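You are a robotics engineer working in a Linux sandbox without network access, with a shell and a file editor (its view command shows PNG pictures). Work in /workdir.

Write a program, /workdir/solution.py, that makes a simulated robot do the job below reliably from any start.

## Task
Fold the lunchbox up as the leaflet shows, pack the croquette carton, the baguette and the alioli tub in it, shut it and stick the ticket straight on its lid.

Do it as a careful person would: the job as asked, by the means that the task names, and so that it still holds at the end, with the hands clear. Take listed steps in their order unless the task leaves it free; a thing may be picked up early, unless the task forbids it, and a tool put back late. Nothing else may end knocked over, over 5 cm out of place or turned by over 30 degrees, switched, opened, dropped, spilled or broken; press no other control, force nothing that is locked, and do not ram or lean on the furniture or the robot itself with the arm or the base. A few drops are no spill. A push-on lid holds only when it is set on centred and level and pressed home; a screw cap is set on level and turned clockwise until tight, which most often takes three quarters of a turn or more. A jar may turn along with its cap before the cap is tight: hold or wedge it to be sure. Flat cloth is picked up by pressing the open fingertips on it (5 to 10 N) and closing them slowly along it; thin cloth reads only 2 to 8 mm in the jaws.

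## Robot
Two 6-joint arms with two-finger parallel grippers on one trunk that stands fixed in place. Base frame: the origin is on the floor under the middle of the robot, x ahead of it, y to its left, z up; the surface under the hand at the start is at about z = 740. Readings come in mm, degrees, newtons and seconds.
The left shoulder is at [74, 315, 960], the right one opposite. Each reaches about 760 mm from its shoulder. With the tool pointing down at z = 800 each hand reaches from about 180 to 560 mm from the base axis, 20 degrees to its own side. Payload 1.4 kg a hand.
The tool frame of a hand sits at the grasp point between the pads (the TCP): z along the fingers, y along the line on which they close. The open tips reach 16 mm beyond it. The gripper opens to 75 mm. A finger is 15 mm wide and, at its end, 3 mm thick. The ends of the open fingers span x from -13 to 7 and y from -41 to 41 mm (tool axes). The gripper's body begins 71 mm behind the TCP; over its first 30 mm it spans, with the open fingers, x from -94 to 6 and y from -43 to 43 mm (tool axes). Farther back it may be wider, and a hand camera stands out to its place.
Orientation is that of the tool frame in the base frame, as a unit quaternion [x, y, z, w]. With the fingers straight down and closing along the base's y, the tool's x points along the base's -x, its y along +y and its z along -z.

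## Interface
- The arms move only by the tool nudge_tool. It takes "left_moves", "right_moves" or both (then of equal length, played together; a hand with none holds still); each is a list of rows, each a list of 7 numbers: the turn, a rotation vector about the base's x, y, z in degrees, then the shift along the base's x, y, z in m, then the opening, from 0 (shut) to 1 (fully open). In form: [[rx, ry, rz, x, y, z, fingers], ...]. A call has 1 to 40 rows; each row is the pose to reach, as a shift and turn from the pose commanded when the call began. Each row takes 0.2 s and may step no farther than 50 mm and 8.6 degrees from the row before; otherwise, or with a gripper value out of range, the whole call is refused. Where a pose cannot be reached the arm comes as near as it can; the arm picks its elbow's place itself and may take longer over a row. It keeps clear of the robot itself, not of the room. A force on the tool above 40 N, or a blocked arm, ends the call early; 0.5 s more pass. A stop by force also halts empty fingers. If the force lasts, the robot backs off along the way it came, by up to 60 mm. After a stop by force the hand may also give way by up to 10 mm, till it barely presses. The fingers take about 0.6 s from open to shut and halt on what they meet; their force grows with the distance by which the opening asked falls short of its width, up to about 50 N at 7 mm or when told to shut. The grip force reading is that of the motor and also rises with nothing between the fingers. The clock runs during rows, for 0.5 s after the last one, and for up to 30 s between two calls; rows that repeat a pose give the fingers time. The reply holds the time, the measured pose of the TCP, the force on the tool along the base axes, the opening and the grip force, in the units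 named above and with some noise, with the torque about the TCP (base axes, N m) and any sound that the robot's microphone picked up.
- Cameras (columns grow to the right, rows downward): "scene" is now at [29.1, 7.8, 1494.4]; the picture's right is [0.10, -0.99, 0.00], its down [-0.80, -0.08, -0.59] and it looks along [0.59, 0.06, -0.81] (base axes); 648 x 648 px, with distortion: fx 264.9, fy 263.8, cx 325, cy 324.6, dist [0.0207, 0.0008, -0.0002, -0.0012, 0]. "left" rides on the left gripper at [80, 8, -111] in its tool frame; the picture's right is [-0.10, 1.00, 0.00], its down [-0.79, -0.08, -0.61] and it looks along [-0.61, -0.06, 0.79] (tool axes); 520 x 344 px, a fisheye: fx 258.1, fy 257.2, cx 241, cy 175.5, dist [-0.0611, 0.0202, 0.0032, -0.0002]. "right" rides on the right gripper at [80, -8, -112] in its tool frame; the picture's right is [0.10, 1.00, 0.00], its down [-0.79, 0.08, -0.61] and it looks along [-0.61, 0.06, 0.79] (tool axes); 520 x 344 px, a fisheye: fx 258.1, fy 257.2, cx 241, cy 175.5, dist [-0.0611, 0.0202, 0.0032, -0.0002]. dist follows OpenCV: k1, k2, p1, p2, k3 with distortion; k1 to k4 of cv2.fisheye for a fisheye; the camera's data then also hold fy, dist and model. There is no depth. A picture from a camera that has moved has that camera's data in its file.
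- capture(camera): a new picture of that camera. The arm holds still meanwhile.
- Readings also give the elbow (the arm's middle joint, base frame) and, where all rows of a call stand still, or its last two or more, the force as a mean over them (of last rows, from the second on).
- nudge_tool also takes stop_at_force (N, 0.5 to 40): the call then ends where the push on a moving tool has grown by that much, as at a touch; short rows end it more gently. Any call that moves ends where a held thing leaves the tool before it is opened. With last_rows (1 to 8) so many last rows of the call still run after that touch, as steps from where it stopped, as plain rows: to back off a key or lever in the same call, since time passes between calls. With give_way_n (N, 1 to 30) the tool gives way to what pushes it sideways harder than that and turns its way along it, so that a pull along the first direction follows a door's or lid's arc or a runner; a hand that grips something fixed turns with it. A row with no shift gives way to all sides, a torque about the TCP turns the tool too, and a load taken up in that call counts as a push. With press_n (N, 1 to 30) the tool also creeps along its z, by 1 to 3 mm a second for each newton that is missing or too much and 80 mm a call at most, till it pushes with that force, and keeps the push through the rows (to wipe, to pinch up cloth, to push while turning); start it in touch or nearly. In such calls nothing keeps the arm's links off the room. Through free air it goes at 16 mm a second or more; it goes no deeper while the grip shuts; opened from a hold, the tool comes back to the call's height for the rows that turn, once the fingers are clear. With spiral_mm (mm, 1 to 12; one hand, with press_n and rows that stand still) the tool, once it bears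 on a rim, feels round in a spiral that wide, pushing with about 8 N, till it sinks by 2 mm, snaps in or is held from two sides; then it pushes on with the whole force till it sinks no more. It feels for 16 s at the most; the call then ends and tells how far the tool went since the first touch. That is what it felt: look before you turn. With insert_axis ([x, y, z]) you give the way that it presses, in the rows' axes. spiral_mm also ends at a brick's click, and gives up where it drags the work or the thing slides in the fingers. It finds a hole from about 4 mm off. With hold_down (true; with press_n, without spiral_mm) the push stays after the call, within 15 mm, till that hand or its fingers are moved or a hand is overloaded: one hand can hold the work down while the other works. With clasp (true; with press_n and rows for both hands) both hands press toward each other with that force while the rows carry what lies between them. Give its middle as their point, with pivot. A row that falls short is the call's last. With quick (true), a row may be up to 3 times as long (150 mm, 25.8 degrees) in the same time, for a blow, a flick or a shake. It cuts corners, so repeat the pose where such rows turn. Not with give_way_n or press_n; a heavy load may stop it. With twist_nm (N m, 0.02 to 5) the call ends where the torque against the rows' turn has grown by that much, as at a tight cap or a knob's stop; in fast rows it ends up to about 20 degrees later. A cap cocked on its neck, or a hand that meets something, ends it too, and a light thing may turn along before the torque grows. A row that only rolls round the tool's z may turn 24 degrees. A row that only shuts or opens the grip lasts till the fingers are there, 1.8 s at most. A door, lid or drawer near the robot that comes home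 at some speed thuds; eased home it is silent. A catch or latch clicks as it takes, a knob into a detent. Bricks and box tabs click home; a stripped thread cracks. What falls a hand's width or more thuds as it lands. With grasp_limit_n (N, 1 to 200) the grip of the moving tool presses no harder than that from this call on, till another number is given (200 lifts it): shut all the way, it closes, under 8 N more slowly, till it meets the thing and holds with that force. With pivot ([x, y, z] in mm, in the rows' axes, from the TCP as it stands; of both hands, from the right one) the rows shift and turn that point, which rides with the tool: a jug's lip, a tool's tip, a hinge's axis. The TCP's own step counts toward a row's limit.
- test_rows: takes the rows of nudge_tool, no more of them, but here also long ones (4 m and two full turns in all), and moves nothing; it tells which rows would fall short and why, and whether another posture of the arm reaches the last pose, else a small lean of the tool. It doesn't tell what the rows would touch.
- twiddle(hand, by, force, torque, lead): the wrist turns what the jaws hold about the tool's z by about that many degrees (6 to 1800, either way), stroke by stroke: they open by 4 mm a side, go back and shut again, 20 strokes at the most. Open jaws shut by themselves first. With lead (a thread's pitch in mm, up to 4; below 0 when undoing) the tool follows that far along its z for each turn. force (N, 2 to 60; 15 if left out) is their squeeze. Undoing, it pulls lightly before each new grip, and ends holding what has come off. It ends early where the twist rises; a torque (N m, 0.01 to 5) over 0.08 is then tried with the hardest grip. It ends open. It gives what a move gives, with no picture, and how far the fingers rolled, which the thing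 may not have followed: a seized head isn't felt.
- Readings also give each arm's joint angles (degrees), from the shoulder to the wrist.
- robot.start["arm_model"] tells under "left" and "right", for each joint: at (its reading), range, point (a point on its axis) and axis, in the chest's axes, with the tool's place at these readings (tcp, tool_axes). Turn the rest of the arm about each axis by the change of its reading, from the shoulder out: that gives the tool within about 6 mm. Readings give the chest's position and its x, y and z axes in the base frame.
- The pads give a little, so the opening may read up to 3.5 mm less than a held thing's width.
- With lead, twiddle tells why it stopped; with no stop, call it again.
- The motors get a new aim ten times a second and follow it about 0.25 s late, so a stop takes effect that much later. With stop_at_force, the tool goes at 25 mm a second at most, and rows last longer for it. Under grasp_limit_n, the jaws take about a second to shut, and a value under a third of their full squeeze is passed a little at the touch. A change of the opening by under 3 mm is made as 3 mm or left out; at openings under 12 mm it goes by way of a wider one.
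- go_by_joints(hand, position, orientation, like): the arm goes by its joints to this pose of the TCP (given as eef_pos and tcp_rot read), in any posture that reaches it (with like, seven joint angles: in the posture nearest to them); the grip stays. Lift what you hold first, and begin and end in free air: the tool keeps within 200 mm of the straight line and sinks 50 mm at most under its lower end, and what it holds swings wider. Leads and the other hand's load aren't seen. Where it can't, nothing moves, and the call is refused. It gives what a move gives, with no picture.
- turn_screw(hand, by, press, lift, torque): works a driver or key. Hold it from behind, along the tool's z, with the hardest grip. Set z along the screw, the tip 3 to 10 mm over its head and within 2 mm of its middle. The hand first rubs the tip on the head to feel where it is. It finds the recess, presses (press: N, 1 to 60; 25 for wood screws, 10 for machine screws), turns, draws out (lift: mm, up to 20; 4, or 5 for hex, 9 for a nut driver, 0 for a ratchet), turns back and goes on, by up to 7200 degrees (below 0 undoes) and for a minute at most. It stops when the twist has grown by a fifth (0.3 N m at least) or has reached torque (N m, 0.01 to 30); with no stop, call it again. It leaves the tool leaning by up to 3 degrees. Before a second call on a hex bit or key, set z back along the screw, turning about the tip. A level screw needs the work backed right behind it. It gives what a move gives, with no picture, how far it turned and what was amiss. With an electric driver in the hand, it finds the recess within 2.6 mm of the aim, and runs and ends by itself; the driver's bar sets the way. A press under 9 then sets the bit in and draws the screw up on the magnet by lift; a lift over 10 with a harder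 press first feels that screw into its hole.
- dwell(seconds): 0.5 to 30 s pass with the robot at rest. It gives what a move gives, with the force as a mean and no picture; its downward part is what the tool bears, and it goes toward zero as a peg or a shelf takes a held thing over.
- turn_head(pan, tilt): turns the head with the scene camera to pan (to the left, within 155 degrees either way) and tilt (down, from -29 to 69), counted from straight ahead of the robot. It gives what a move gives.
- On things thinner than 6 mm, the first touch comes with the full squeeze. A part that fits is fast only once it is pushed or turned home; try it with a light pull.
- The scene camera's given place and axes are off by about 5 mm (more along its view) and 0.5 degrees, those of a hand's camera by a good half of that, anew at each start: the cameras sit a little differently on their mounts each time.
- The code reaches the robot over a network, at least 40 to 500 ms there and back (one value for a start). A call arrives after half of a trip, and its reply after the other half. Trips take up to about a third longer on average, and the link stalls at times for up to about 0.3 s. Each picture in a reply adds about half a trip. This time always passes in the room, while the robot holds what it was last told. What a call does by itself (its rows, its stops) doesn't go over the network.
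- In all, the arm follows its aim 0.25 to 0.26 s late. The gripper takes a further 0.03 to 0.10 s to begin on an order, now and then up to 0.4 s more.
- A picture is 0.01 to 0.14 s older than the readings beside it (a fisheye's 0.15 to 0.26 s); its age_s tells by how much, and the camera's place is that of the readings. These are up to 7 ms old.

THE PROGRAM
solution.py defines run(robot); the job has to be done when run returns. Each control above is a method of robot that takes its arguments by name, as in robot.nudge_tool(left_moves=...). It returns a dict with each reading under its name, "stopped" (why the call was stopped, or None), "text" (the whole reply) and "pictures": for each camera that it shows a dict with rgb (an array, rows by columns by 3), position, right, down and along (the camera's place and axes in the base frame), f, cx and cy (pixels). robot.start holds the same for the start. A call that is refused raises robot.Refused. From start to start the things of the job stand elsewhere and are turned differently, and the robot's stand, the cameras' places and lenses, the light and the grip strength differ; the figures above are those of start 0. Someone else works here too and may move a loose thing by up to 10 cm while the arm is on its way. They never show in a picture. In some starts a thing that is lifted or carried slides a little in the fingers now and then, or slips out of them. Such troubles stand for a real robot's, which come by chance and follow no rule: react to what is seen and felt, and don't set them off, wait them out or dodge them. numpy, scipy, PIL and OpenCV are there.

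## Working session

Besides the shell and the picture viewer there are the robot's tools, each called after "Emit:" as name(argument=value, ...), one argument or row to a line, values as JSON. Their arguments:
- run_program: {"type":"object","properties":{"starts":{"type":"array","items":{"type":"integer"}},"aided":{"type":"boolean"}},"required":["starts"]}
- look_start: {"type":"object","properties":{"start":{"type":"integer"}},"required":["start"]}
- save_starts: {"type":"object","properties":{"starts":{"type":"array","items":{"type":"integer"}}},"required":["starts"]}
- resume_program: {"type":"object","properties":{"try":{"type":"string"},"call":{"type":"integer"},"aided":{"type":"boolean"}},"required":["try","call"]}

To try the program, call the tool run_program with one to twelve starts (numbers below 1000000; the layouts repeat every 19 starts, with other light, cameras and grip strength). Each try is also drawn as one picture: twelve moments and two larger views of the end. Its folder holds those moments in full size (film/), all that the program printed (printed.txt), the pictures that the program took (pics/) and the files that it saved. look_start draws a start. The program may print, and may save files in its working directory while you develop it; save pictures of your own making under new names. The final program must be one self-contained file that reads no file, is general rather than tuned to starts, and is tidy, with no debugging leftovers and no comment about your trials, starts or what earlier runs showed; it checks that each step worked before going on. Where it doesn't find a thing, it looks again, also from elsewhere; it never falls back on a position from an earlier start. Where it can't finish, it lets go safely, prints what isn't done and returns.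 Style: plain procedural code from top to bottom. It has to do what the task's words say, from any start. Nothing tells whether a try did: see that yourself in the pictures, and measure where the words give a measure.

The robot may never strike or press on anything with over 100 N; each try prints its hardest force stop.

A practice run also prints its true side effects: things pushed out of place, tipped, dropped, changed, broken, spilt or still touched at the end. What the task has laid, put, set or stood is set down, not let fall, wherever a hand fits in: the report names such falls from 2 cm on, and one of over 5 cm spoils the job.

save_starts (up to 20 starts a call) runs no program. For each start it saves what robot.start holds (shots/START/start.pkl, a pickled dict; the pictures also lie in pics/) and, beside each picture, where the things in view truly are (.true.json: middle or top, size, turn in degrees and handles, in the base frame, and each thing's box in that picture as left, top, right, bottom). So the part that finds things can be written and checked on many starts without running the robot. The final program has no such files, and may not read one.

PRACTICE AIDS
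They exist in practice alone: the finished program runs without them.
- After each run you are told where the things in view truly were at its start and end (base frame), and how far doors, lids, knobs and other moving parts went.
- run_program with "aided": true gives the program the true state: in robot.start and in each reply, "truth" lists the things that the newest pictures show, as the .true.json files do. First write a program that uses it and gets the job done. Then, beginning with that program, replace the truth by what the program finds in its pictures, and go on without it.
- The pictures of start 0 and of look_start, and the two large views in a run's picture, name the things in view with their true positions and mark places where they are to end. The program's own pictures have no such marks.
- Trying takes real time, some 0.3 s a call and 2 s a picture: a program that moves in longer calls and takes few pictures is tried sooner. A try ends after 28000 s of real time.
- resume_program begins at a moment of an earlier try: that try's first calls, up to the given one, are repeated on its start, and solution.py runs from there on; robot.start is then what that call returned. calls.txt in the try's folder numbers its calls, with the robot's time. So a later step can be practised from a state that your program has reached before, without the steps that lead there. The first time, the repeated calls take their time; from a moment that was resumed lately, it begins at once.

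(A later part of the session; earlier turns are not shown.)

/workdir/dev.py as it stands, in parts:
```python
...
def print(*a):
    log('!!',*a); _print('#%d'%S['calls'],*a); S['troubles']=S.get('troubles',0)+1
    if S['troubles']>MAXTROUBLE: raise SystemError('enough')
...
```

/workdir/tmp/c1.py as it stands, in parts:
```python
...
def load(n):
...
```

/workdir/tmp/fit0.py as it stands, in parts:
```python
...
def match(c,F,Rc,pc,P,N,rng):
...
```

```bash
cd /workdir && cp solution.py data/final_110.py && rm -rf data/src_110 && cp -r src data/src_110 && ls runs | tail -15 && ls runs/110_start209 runs/110_start209/film && wc -l solution.py
```

```text
108_start154
108_start158
109_start136
109_start152
109_start154
110_start209
110_start210
110_start211
110_start212
110_start213
110_start214
110_start215
110_start216
110_start217
110_start218
runs/110_start209:
calls.txt
film
film.png
pics
printed.txt
solution.py

runs/110_start209/film:
00_0s.png
01_200s.png
02_546s.png
03_795s.png
04_935s.png
05_1027s.png
06_1137s.png
07_1166s.png
08_1228s.png
09_1357s.png
10_1483s.png
11_1562s.png
2199 solution.py
```

View /workdir/runs/110_start209/film.png

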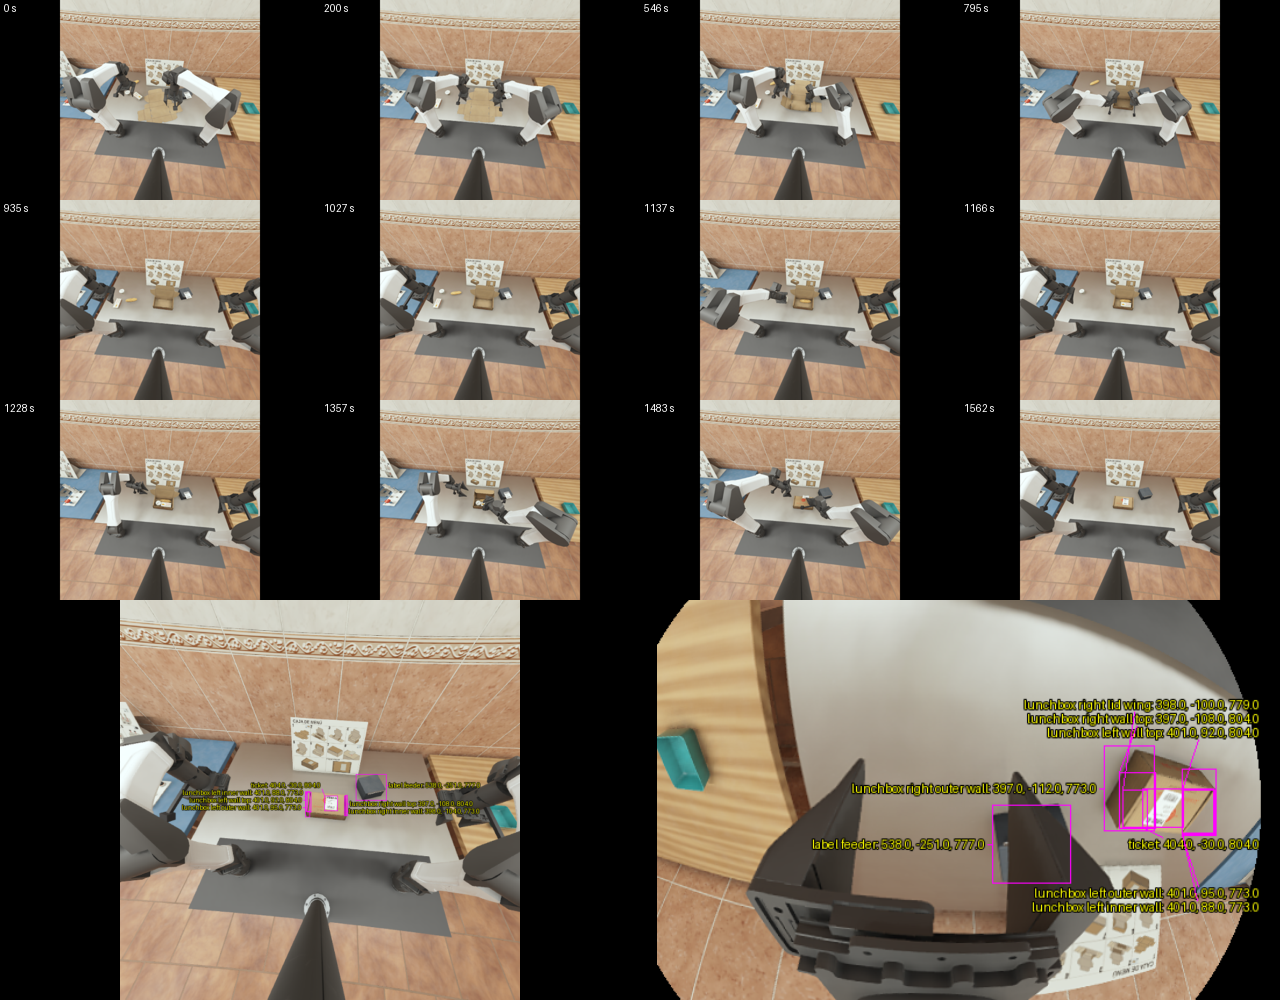

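```bash
cd /workdir && for s in 209 210 211 212 213 214 215 216 217 218; do echo "== $s"; cat runs/110_start$s/printed.txt | tail -8; ls runs/110_start$s/pics | wc -l; ls runs/110_start$s/pics | tail -4; cmp runs/110_start$s/solution.py solution.py; done
```

```text
== 209
pack the baguette: something slipped out of the fingers
pack the baguette: the baguette has moved
pack the baguette: something slipped out of the fingers
456
969_right.json
969_right.png
999_scene.json
999_scene.png
== 210
388
953_right.json
953_right.png
954_scene.json
954_scene.png
== 211
pack the alioli tub: the alioli tub has moved
420
984_right.json
984_right.png
985_scene.json
985_scene.png
== 212
364
881_right.json
881_right.png
882_scene.json
882_scene.png
== 213
378
905_right.json
905_right.png
906_scene.json
906_scene.png
== 214
pack the croquette carton: the croquette carton has moved
412
968_right.json
968_right.png
969_scene.json
969_scene.png
== 215
410
989_right.json
989_right.png
990_scene.json
990_scene.png
== 216
380
888_right.json
888_right.png
889_scene.json
889_scene.png
== 217
388
948_right.json
948_right.png
949_scene.json
949_scene.png
== 218
376
903_right.json
903_right.png
904_scene.json
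904_scene.png
```

```bash
cd /workdir && cat > tmp/endsheet.py <<'EOF'
import sys, glob, os, json, numpy as np, cv2
run = sys.argv[1]
tiles = []
for d in sorted(glob.glob(f'runs/{run}_start*')):
    im = cv2.imread(d + '/film.png')
    sc = sorted(glob.glob(d + '/pics/*_scene.png'), key=lambda p: int(os.path.basename(p).split('_')[0]))
    print(d, [os.path.basename(p) for p in sc[-10:]])
    hs = sorted(glob.glob(d + '/pics/*_right.png') + glob.glob(d + '/pics/*_left.png'), key=lambda p: int(os.path.basename(p).split('_')[0]))
    print('   ', [os.path.basename(p) for p in hs[-10:]])
EOF
python3 tmp/endsheet.py 110; cat runs/110_start210/pics/954_scene.json; grep -n "^def " solution.py | tail -60
```

```text
runs/110_start209 ['943_scene.png', '948_scene.png', '967_scene.png', '999_scene.png', '1002_scene.png', '1004_scene.png', '1023_scene.png', '1026_scene.png', '1056_scene.png', '1059_scene.png']
    ['950_right.png', '968_left.png', '969_right.png', '1000_left.png', '1001_right.png', '1007_right.png', '1024_left.png', '1025_right.png', '1057_left.png', '1058_right.png']
runs/110_start210 ['826_scene.png', '831_scene.png', '852_scene.png', '889_scene.png', '892_scene.png', '895_scene.png', '914_scene.png', '917_scene.png', '951_scene.png', '954_scene.png']
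    ['833_right.png', '853_left.png', '854_right.png', '890_left.png', '891_right.png', '898_right.png', '915_left.png', '916_right.png', '952_left.png', '953_right.png']
runs/110_start211 ['897_scene.png', '902_scene.png', '924_scene.png', '958_scene.png', '961_scene.png', '963_scene.png', '982_scene.png', '985_scene.png', '1016_scene.png', '1019_scene.png']
    ['904_right.png', '925_left.png', '926_right.png', '959_left.png', '960_right.png', '966_right.png', '983_left.png', '984_right.png', '1017_left.png', '1018_right.png']
runs/110_start212 ['752_scene.png', '757_scene.png', '777_scene.png', '815_scene.png', '818_scene.png', '821_scene.png', '840_scene.png', '843_scene.png', '879_scene.png', '882_scene.png']
    ['759_right.png', '778_left.png', '779_right.png', '816_left.png', '817_right.png', '824_right.png', '841_left.png', '842_right.png', '880_left.png', '881_right.png']
runs/110_start213 ['780_scene.png', '785_scene.png', '807_scene.png', '847_scene.png', '850_scene.png', '853_scene.png', '870_scene.png', '873_scene.png', '903_scene.png', '906_scene.png']
    ['787_right.png', '808_left.png', '809_right.png', '848_left.png', '849_right.png', '856_right.png', '871_left.png', '872_right.png', '904_left.png', '905_right.png']
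runs/110_start214 ['847_scene.png', '852_scene.png', '871_scene.png', '907_scene.png', '910_scene.png', '913_scene.png', '931_scene.png', '934_scene.png', '966_scene.png', '969_scene.png']
    ['854_right.png', '872_left.png', '873_right.png', '908_left.png', '909_right.png', '916_right.png', '932_left.png', '933_right.png', '967_left.png', '968_right.png']
runs/110_start215 ['874_scene.png', '879_scene.png', '901_scene.png', '932_scene.png', '935_scene.png', '937_scene.png', '956_scene.png', '959_scene.png', '987_scene.png', '990_scene.png']
    ['881_right.png', '902_left.png', '903_right.png', '933_left.png', '934_right.png', '940_right.png', '957_left.png', '958_right.png', '988_left.png', '989_right.png']
runs/110_start216 ['769_scene.png', '774_scene.png', '796_scene.png', '831_scene.png', '834_scene.png', '836_scene.png', '853_scene.png', '856_scene.png', '886_scene.png', '889_scene.png']
    ['776_right.png', '797_left.png', '798_right.png', '832_left.png', '833_right.png', '839_right.png', '854_left.png', '855_right.png', '887_left.png', '888_right.png']
runs/110_start217 ['824_scene.png', '829_scene.png', '848_scene.png', '883_scene.png', '886_scene.png', '889_scene.png', '908_scene.png', '911_scene.png', '946_scene.png', '949_scene.png']
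    ['831_right.png', '849_left.png', '850_right.png', '884_left.png', '885_right.png', '892_right.png', '909_left.png', '910_right.png', '947_left.png', '948_right.png']
runs/110_start218 ['779_scene.png', '784_scene.png', '805_scene.png', '841_scene.png', '844_scene.png', '846_scene.png', '863_scene.png', '866_scene.png', '901_scene.png', '904_scene.png']
    ['786_right.png', '806_left.png', '807_right.png', '842_left.png', '843_right.png', '849_right.png', '864_left.png', '865_right.png', '902_left.png', '903_right.png']
{"position": [19.0, -7.6, 1483.6], "right": [-0.1158, -0.9933, 0.0], "down": [-0.8805, 0.1026, -0.4629], "along": [0.4598, -0.0536, -0.8864], "f": 328.5, "cx": 325.0, "cy": 324.6, "fy": 327.2, "dist": [0.0207, 0.0008, -0.0002, -0.0012, 0], "model": "radial", "age_s": 0.101}1569:def plan_drag(name):
1599:def drag(name, gap, poses):
1612:def get_at(name):
1636:def shut_gently(name):
1646:def holds(name):
1650:def pick(name):
1675:def check_hold():
1679:def carry(p, R):
1684:def set_down(p, R, *via):
1693:def footprint():
1699:def free_place(name, swing):
1714:def put_on_table():
1722:def set_aside(name):
1727:def in_the_way():
1733:def clear_table():
1747:def pack(name):
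1770:def is_packed(name):
1780:def lid_lean():
1785:def beside_lid(hand, out, forward, gap, **options):
1792:def come_beside_lid(hand, w):
1798:def clamp_lid():
1812:def leave_lid(hand):
1819:def fold_wing(hand):
1837:def crease_wing(hand):
1844:def on_tuck(knee, angle, radius, gap=0.0, lean=None, push=0.0, press=0.0, moment=0.0, rows=1):
1853:def crease_tuck():
1874:def refold_wings():
1883:def crease_lid_flaps():
1900:def on_knee(lean, press, clear=0.0, speed=50, rows=1):
1907:def crease_lid():
1925:def astride_knee(lean, tuck, radius=42.0, gap=None, tilt=None):
1937:def on_lid(lean, press, rows=1):
1944:def watch_lid():
1952:def come_onto_lid(w):
1958:def back_box():
1966:def tuck_in():
1978:def shut_lid():
1999:def at_ticket_end(back=0.0, height=0.0, lean=57, **options):
2006:def take_ticket():
2020:def dab(u, press):
2026:def end_dab():
2030:def ticket_in_hand():
2042:def stick_ticket():
2067:def is_stuck():
2074:def is_found():
2078:def is_calibrated(hand):
2082:def is_clear():
2086:def back_ear_stands(hand):
2090:def back_wall_is_creased():
2094:def front_wall_is_creased():
2098:def front_ear_stands(hand):
2102:def side_is_creased(hand):
2106:def right_side_holds():
2110:def left_side_holds():
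2114:def flaps_stand():
2118:def lid_is_creased():
2122:def lid_is_shut():
2151:def withdraw():
2172:def perform(task, step, arguments, done):
2190:def run(robot):
```

```bash
cd /workdir && cat > tmp/endsheet.py <<'EOF'
import sys, glob, os, json, numpy as np, cv2
run = sys.argv[1]
def num(p): return int(os.path.basename(p).split('_')[0])
def top(p, z, x0=280, x1=560, y0=-190, y1=190, s=1.0):
    c = json.load(open(p[:-4] + '.json')); im = cv2.imread(p)
    xs = np.arange(x1, x0, -1/s); ys = np.arange(y1, y0, -1/s)
    X, Y = np.meshgrid(xs, ys, indexing='ij')
    P = np.stack([X, Y, np.full_like(X, z)], -1) - np.array(c['position'])
    Q = P @ np.array([c['right'], c['down'], c['along']]).T
    K = np.array([[c['f'], 0, c['cx']], [0, c['fy'], c['cy']], [0, 0, 1.]])
    uv, _ = cv2.projectPoints(Q.reshape(-1, 3), np.zeros(3), np.zeros(3), K, np.array(c['dist'], float))
    uv = uv.reshape(X.shape + (2,)).astype(np.float32)
    return cv2.remap(im, uv[..., 0], uv[..., 1], cv2.INTER_CUBIC)
ends = []
for d in sorted(glob.glob(f'runs/{run}_start*')):
    sc = sorted(glob.glob(d + '/pics/*_scene.png'), key=num)
    t = top(sc[-1], 804)
    cv2.putText(t, d[-3:], (5, 20), 0, .7, (0, 0, 255), 2)
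    ends.append(t)
while len(ends) % 4: ends.append(np.zeros_like(ends[0]))
cv2.imwrite('tmp/ends.png', np.vstack([np.hstack(ends[i:i+4]) for i in range(0, len(ends), 4)]))
EOF
python3 tmp/endsheet.py 110; sed -n 1745,1780p solution.py; sed -n 2120,2199p solution.py
```

```text
def pack(name):
    """Takes the food up, anew if the hold is awkward, lowers it into the box clear of the lid and lays it in its place."""
    square_tray()
    pick(name)
    for _ in range(3):
        if not 0 <= S["left"]["swing"] <= 30 or is_toppled(name) or lies_in_box(name):
            put_on_table()
            pick(name)
    require(not is_toppled(name), "the tub does not stand")
    swing, height = S["left"]["swing"], FOODS[name]["height"] + 72 + SIZES[name][0] / 7
    go("left", hover("left", above(goal_pose("left")[0], height - 18), speed=100))
    carry(at(-15, 215, height), held(90, swing))
    look()
    u, v = FOODS[name]["place"]
    p, R = grasp_pose(name, at(u, v, 3), S["box"][2] + 90, swing, FOODS[name]["lean"])
    entry = p + along(min(0, 12 - u), 0, 0)
    go("left", *travel("left", above(entry, height), R, speed=160), way(), way(entry + 42 * UP, speed=110))
    check_hold()
    set_down(p, R, entry + 14 * UP)
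    go("left", way(at(-20, 200, 150)))
    look()


def is_packed(name):
    """Whether the food lies in its place. What fell into the box is not packed until it has been laid anew."""
    place = vec(*at(*FOODS[name]["place"], 0)[:2], S["box"][2] + 90)
    if name not in (*S["packed"], S["fallen"]) and find_thing(snap("scene"), name, place, 16, 10, 3)[0] > 1:
        S["packed"].append(name)
    return name in S["packed"]


# ---------------------------------------------------------------- the lid

def lid_lean():


def lid_is_shut():
    return lid_lean() > 85


# What is to be done, the step that does it, its arguments, and how to tell that it is done.
STEPS = [("find the lunchbox", calibrate_scene, [], is_found),
         ("calibrate the left arm", calibrate_arm, ["left"], is_calibrated),
         ("calibrate the right arm", calibrate_arm, ["right"], is_calibrated),
         ("make room", clear_table, [], is_clear),
         ("fold the left back ear", fold_back_ear, ["left"], back_ear_stands),
         ("fold the right back ear", fold_back_ear, ["right"], back_ear_stands),
         ("crease the back wall", crease_back_wall, [], back_wall_is_creased),
         ("crease the front wall", crease_front_wall, [], front_wall_is_creased),
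         ("fold the right front ear", fold_front_ear, ["right"], front_ear_stands),
         ("fold the left front ear", fold_front_ear, ["left"], front_ear_stands),
         ("crease the left side", crease_side, ["left"], side_is_creased),
         ("crease the right side", crease_side, ["right"], side_is_creased),
         ("close the right side", close_right_side, [], right_side_holds),
         ("close the left side", close_left_side, [], left_side_holds),
         ("pack the baguette", pack, ["baguette"], is_packed),
         ("pack the croquette carton", pack, ["croquette carton"], is_packed),
         ("pack the alioli tub", pack, ["alioli tub"], is_packed),
         ("fold the lid's flaps", crease_lid_flaps, [], flaps_stand),
         ("crease the lid", crease_lid, [], lid_is_creased),
         ("shut the lid", shut_lid, [], lid_is_shut),
         ("stick the ticket on", stick_ticket, [], is_stuck),
         ("press the lid home", shut_lid, [], lid_is_shut)]


def withdraw():
    """Sets held food down, lets go of the lunchbox and takes both hands clear."""
    S.update(braced={}, anchor=None)
    food, S["left"]["load"] = S["left"]["load"], None
    for hand in HANDS:
        relax(hand)
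    if food:
        shut_gently(food)
        if holds(food):
            S["left"]["load"] = food
            lift("left", 110)
            put_on_table()
        else:
            S["fallen"] = food
    for hand in sorted(HANDS, key=lambda hand: -tip_pose(hand)[0][2]):
        if not S[hand]["load"]:
            go(hand, way(tip_pose(hand)[0] + 2 * UP, gap=min(75, gap_of(hand) + 25), rows=3), squeeze=200)
        lift(hand, max(130, tip_pose(hand)[0][2] - TABLE + 30))
    park(*HANDS)


def perform(task, step, arguments, done):
    """Tries a step up to eight times, each time after a new look at everything, and tells whether it is done."""
    for attempt in range(8):
        S["attempt"] = attempt
        try:
            if attempt:
                withdraw()
                survey()
            if not done(*arguments):
                step(*arguments)
            if done(*arguments):
                return True
            print(task + ": it did not take")
        except (Trouble, S["robot"].Refused) as trouble:
            print(task + ":", trouble)
    return False


def run(robot):
    setup(robot)
    for number, step in enumerate(STEPS):
        if not perform(*step):
            print("Not done:", ", ".join(task for task, *_ in STEPS[number:]))
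            break
    try:
        withdraw()
    except (Trouble, robot.Refused) as trouble:
        print("The hands could not be taken clear:", trouble)
```

View /workdir/tmp/ends.png

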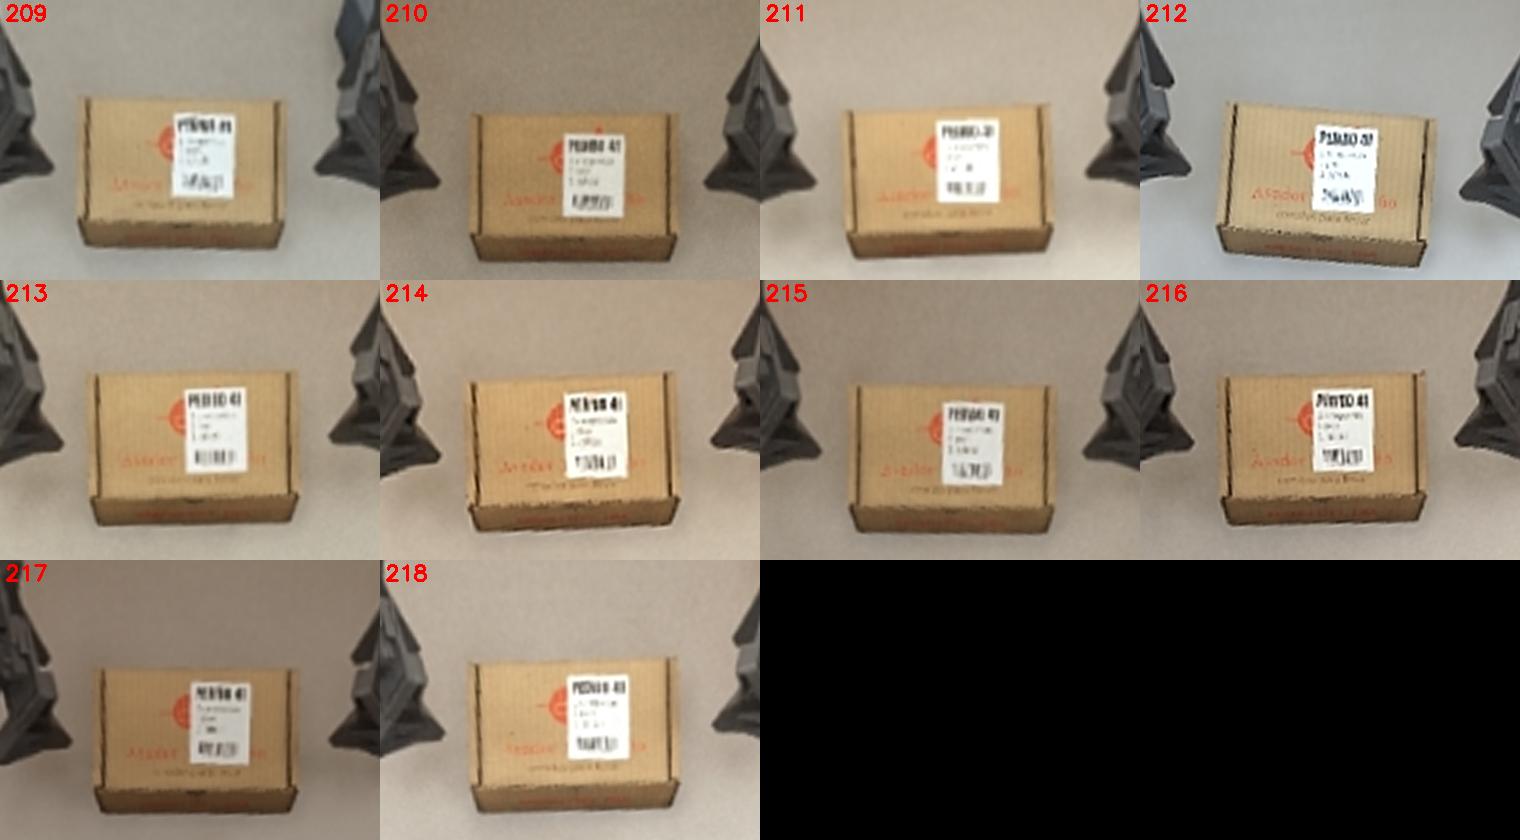

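```bash
cd /workdir && sed -n 700,704p runs/110_start210/calls.txt | cut -c1-260; cat > tmp/packsheet.py <<'EOF'
import sys, glob, os, json, re, numpy as np, cv2
sys.argv = sys.argv[:2]
src = open('tmp/endsheet.py').read().split('ends = []')[0]
exec(src)
tiles = []
for d in sorted(glob.glob(f'runs/{run}_start*')):
    sc = sorted(glob.glob(d + '/pics/*_scene.png'), key=num)
    last = 0
    for line in open(d + '/calls.txt'):
        m = re.search(r'grasp_limit_n\W+([\d.]+)', line)
        if m and float(m.group(1)) < 12:
            last = int(re.match(r'\s*(\d+)', line).group(1))
    p = [p for p in sc if num(p) > last][0]
    print(d, last, p)
    t = top(p, 775)
    cv2.putText(t, d[-3:], (5, 20), 0, .7, (0, 0, 255), 2)
    tiles.append(t)
while len(tiles) % 4: tiles.append(np.zeros_like(tiles[0]))
cv2.imwrite('tmp/packs.png', np.vstack([np.hstack(tiles[i:i+4]) for i in range(0, len(tiles), 4)]))
EOF
python3 tmp/packsheet.py 110
```

```text
700 888.3 s capture
701 888.4 s capture
702 889.8 s nudge_tool
703 890.6 s nudge_tool
704 891.4 s nudge_tool
runs/110_start209 0 runs/110_start209/pics/002_scene.png
runs/110_start210 0 runs/110_start210/pics/002_scene.png
runs/110_start211 0 runs/110_start211/pics/002_scene.png
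runs/110_start212 0 runs/110_start212/pics/002_scene.png
runs/110_start213 0 runs/110_start213/pics/002_scene.png
runs/110_start214 0 runs/110_start214/pics/002_scene.png
runs/110_start215 0 runs/110_start215/pics/002_scene.png
runs/110_start216 0 runs/110_start216/pics/002_scene.png
runs/110_start217 0 runs/110_start217/pics/002_scene.png
runs/110_start218 0 runs/110_start218/pics/002_scene.png
```

View /workdir/tmp/packs.png

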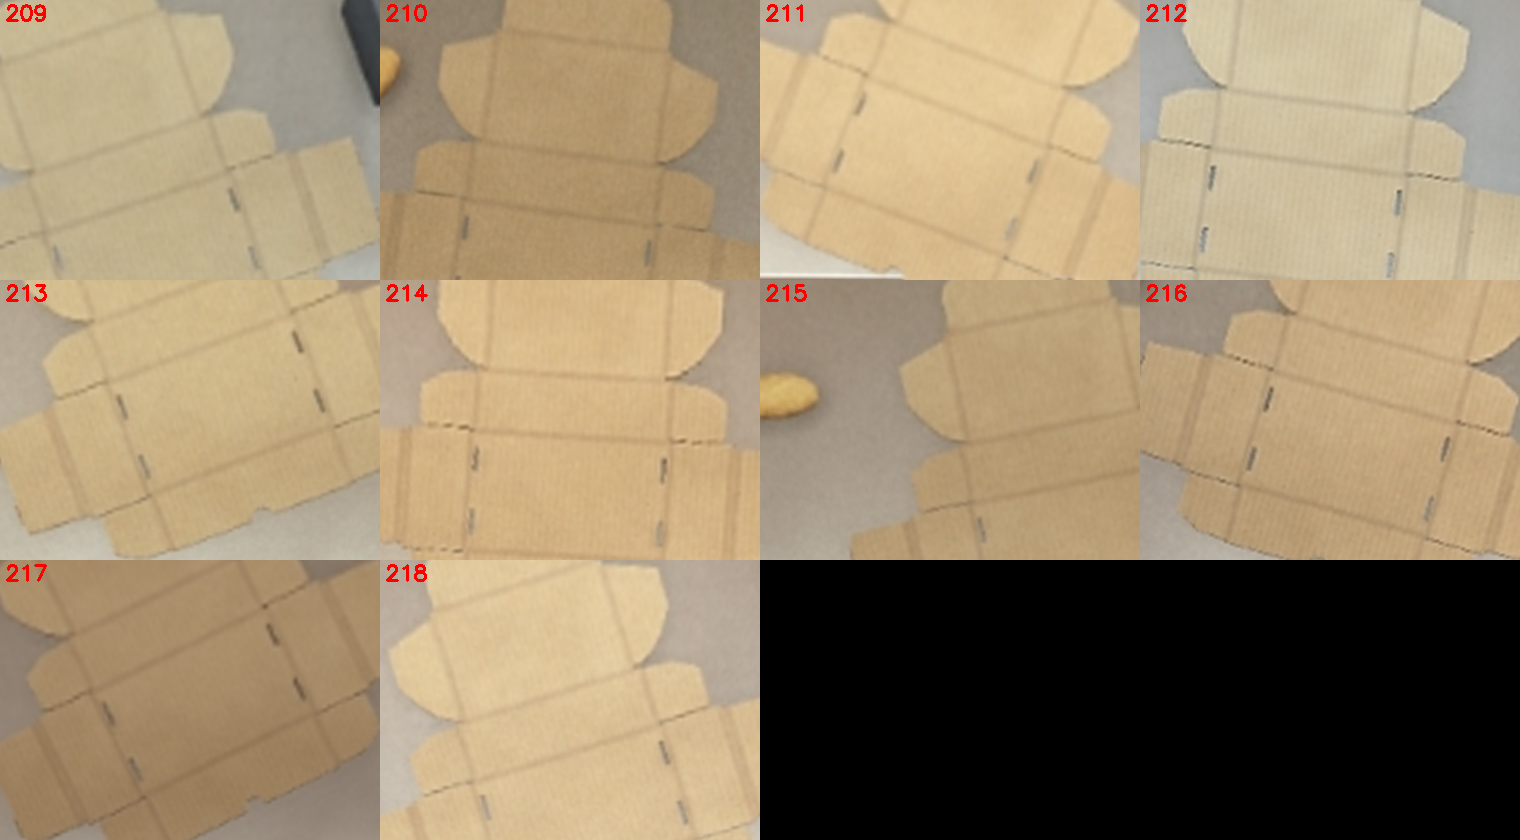

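```bash
cd /workdir && cat > tmp/packsheet.py <<'EOF'
import sys, glob, os, json, re, numpy as np, cv2
back = int(sys.argv[2])
exec(open('tmp/endsheet.py').read().split('ends = []')[0])
tiles = []
for d in sorted(glob.glob(f'runs/{run}_start*')):
    sc = sorted(glob.glob(d + '/pics/*_scene.png'), key=num)
    p = sc[-back]
    t = top(p, 775)
    cv2.putText(t, d[-3:], (5, 20), 0, .7, (0, 0, 255), 2)
    tiles.append(t)
while len(tiles) % 4: tiles.append(np.zeros_like(tiles[0]))
cv2.imwrite('tmp/packs.png', np.vstack([np.hstack(tiles[i:i+4]) for i in range(0, len(tiles), 4)]))
EOF
python3 tmp/packsheet.py 110 16
```

```text
(no output)
```

View /workdir/tmp/packs.png

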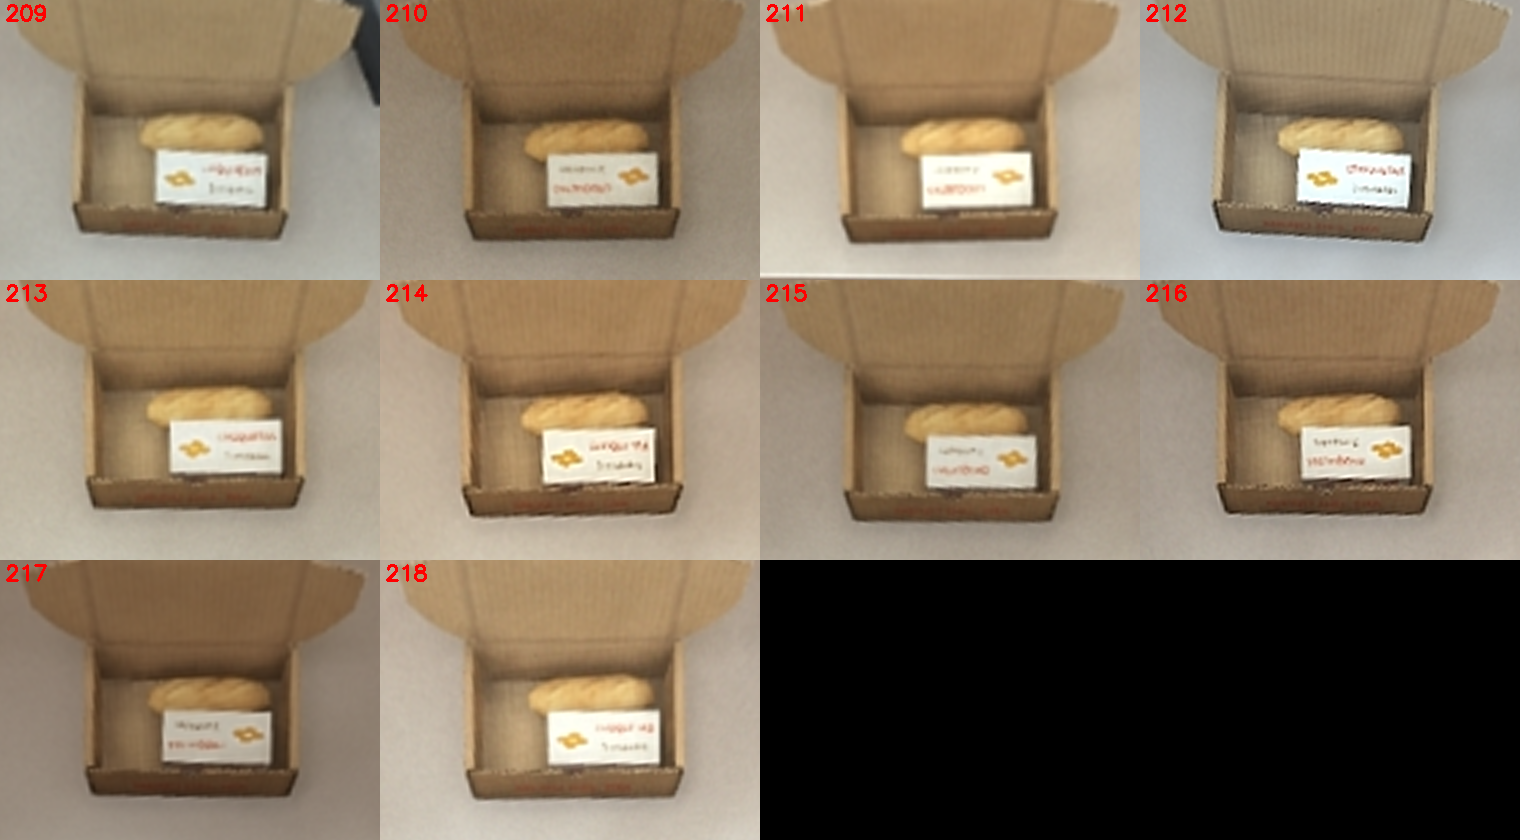

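```bash
cd /workdir && python3 tmp/packsheet.py 110 13
```

```text
(no output)
```

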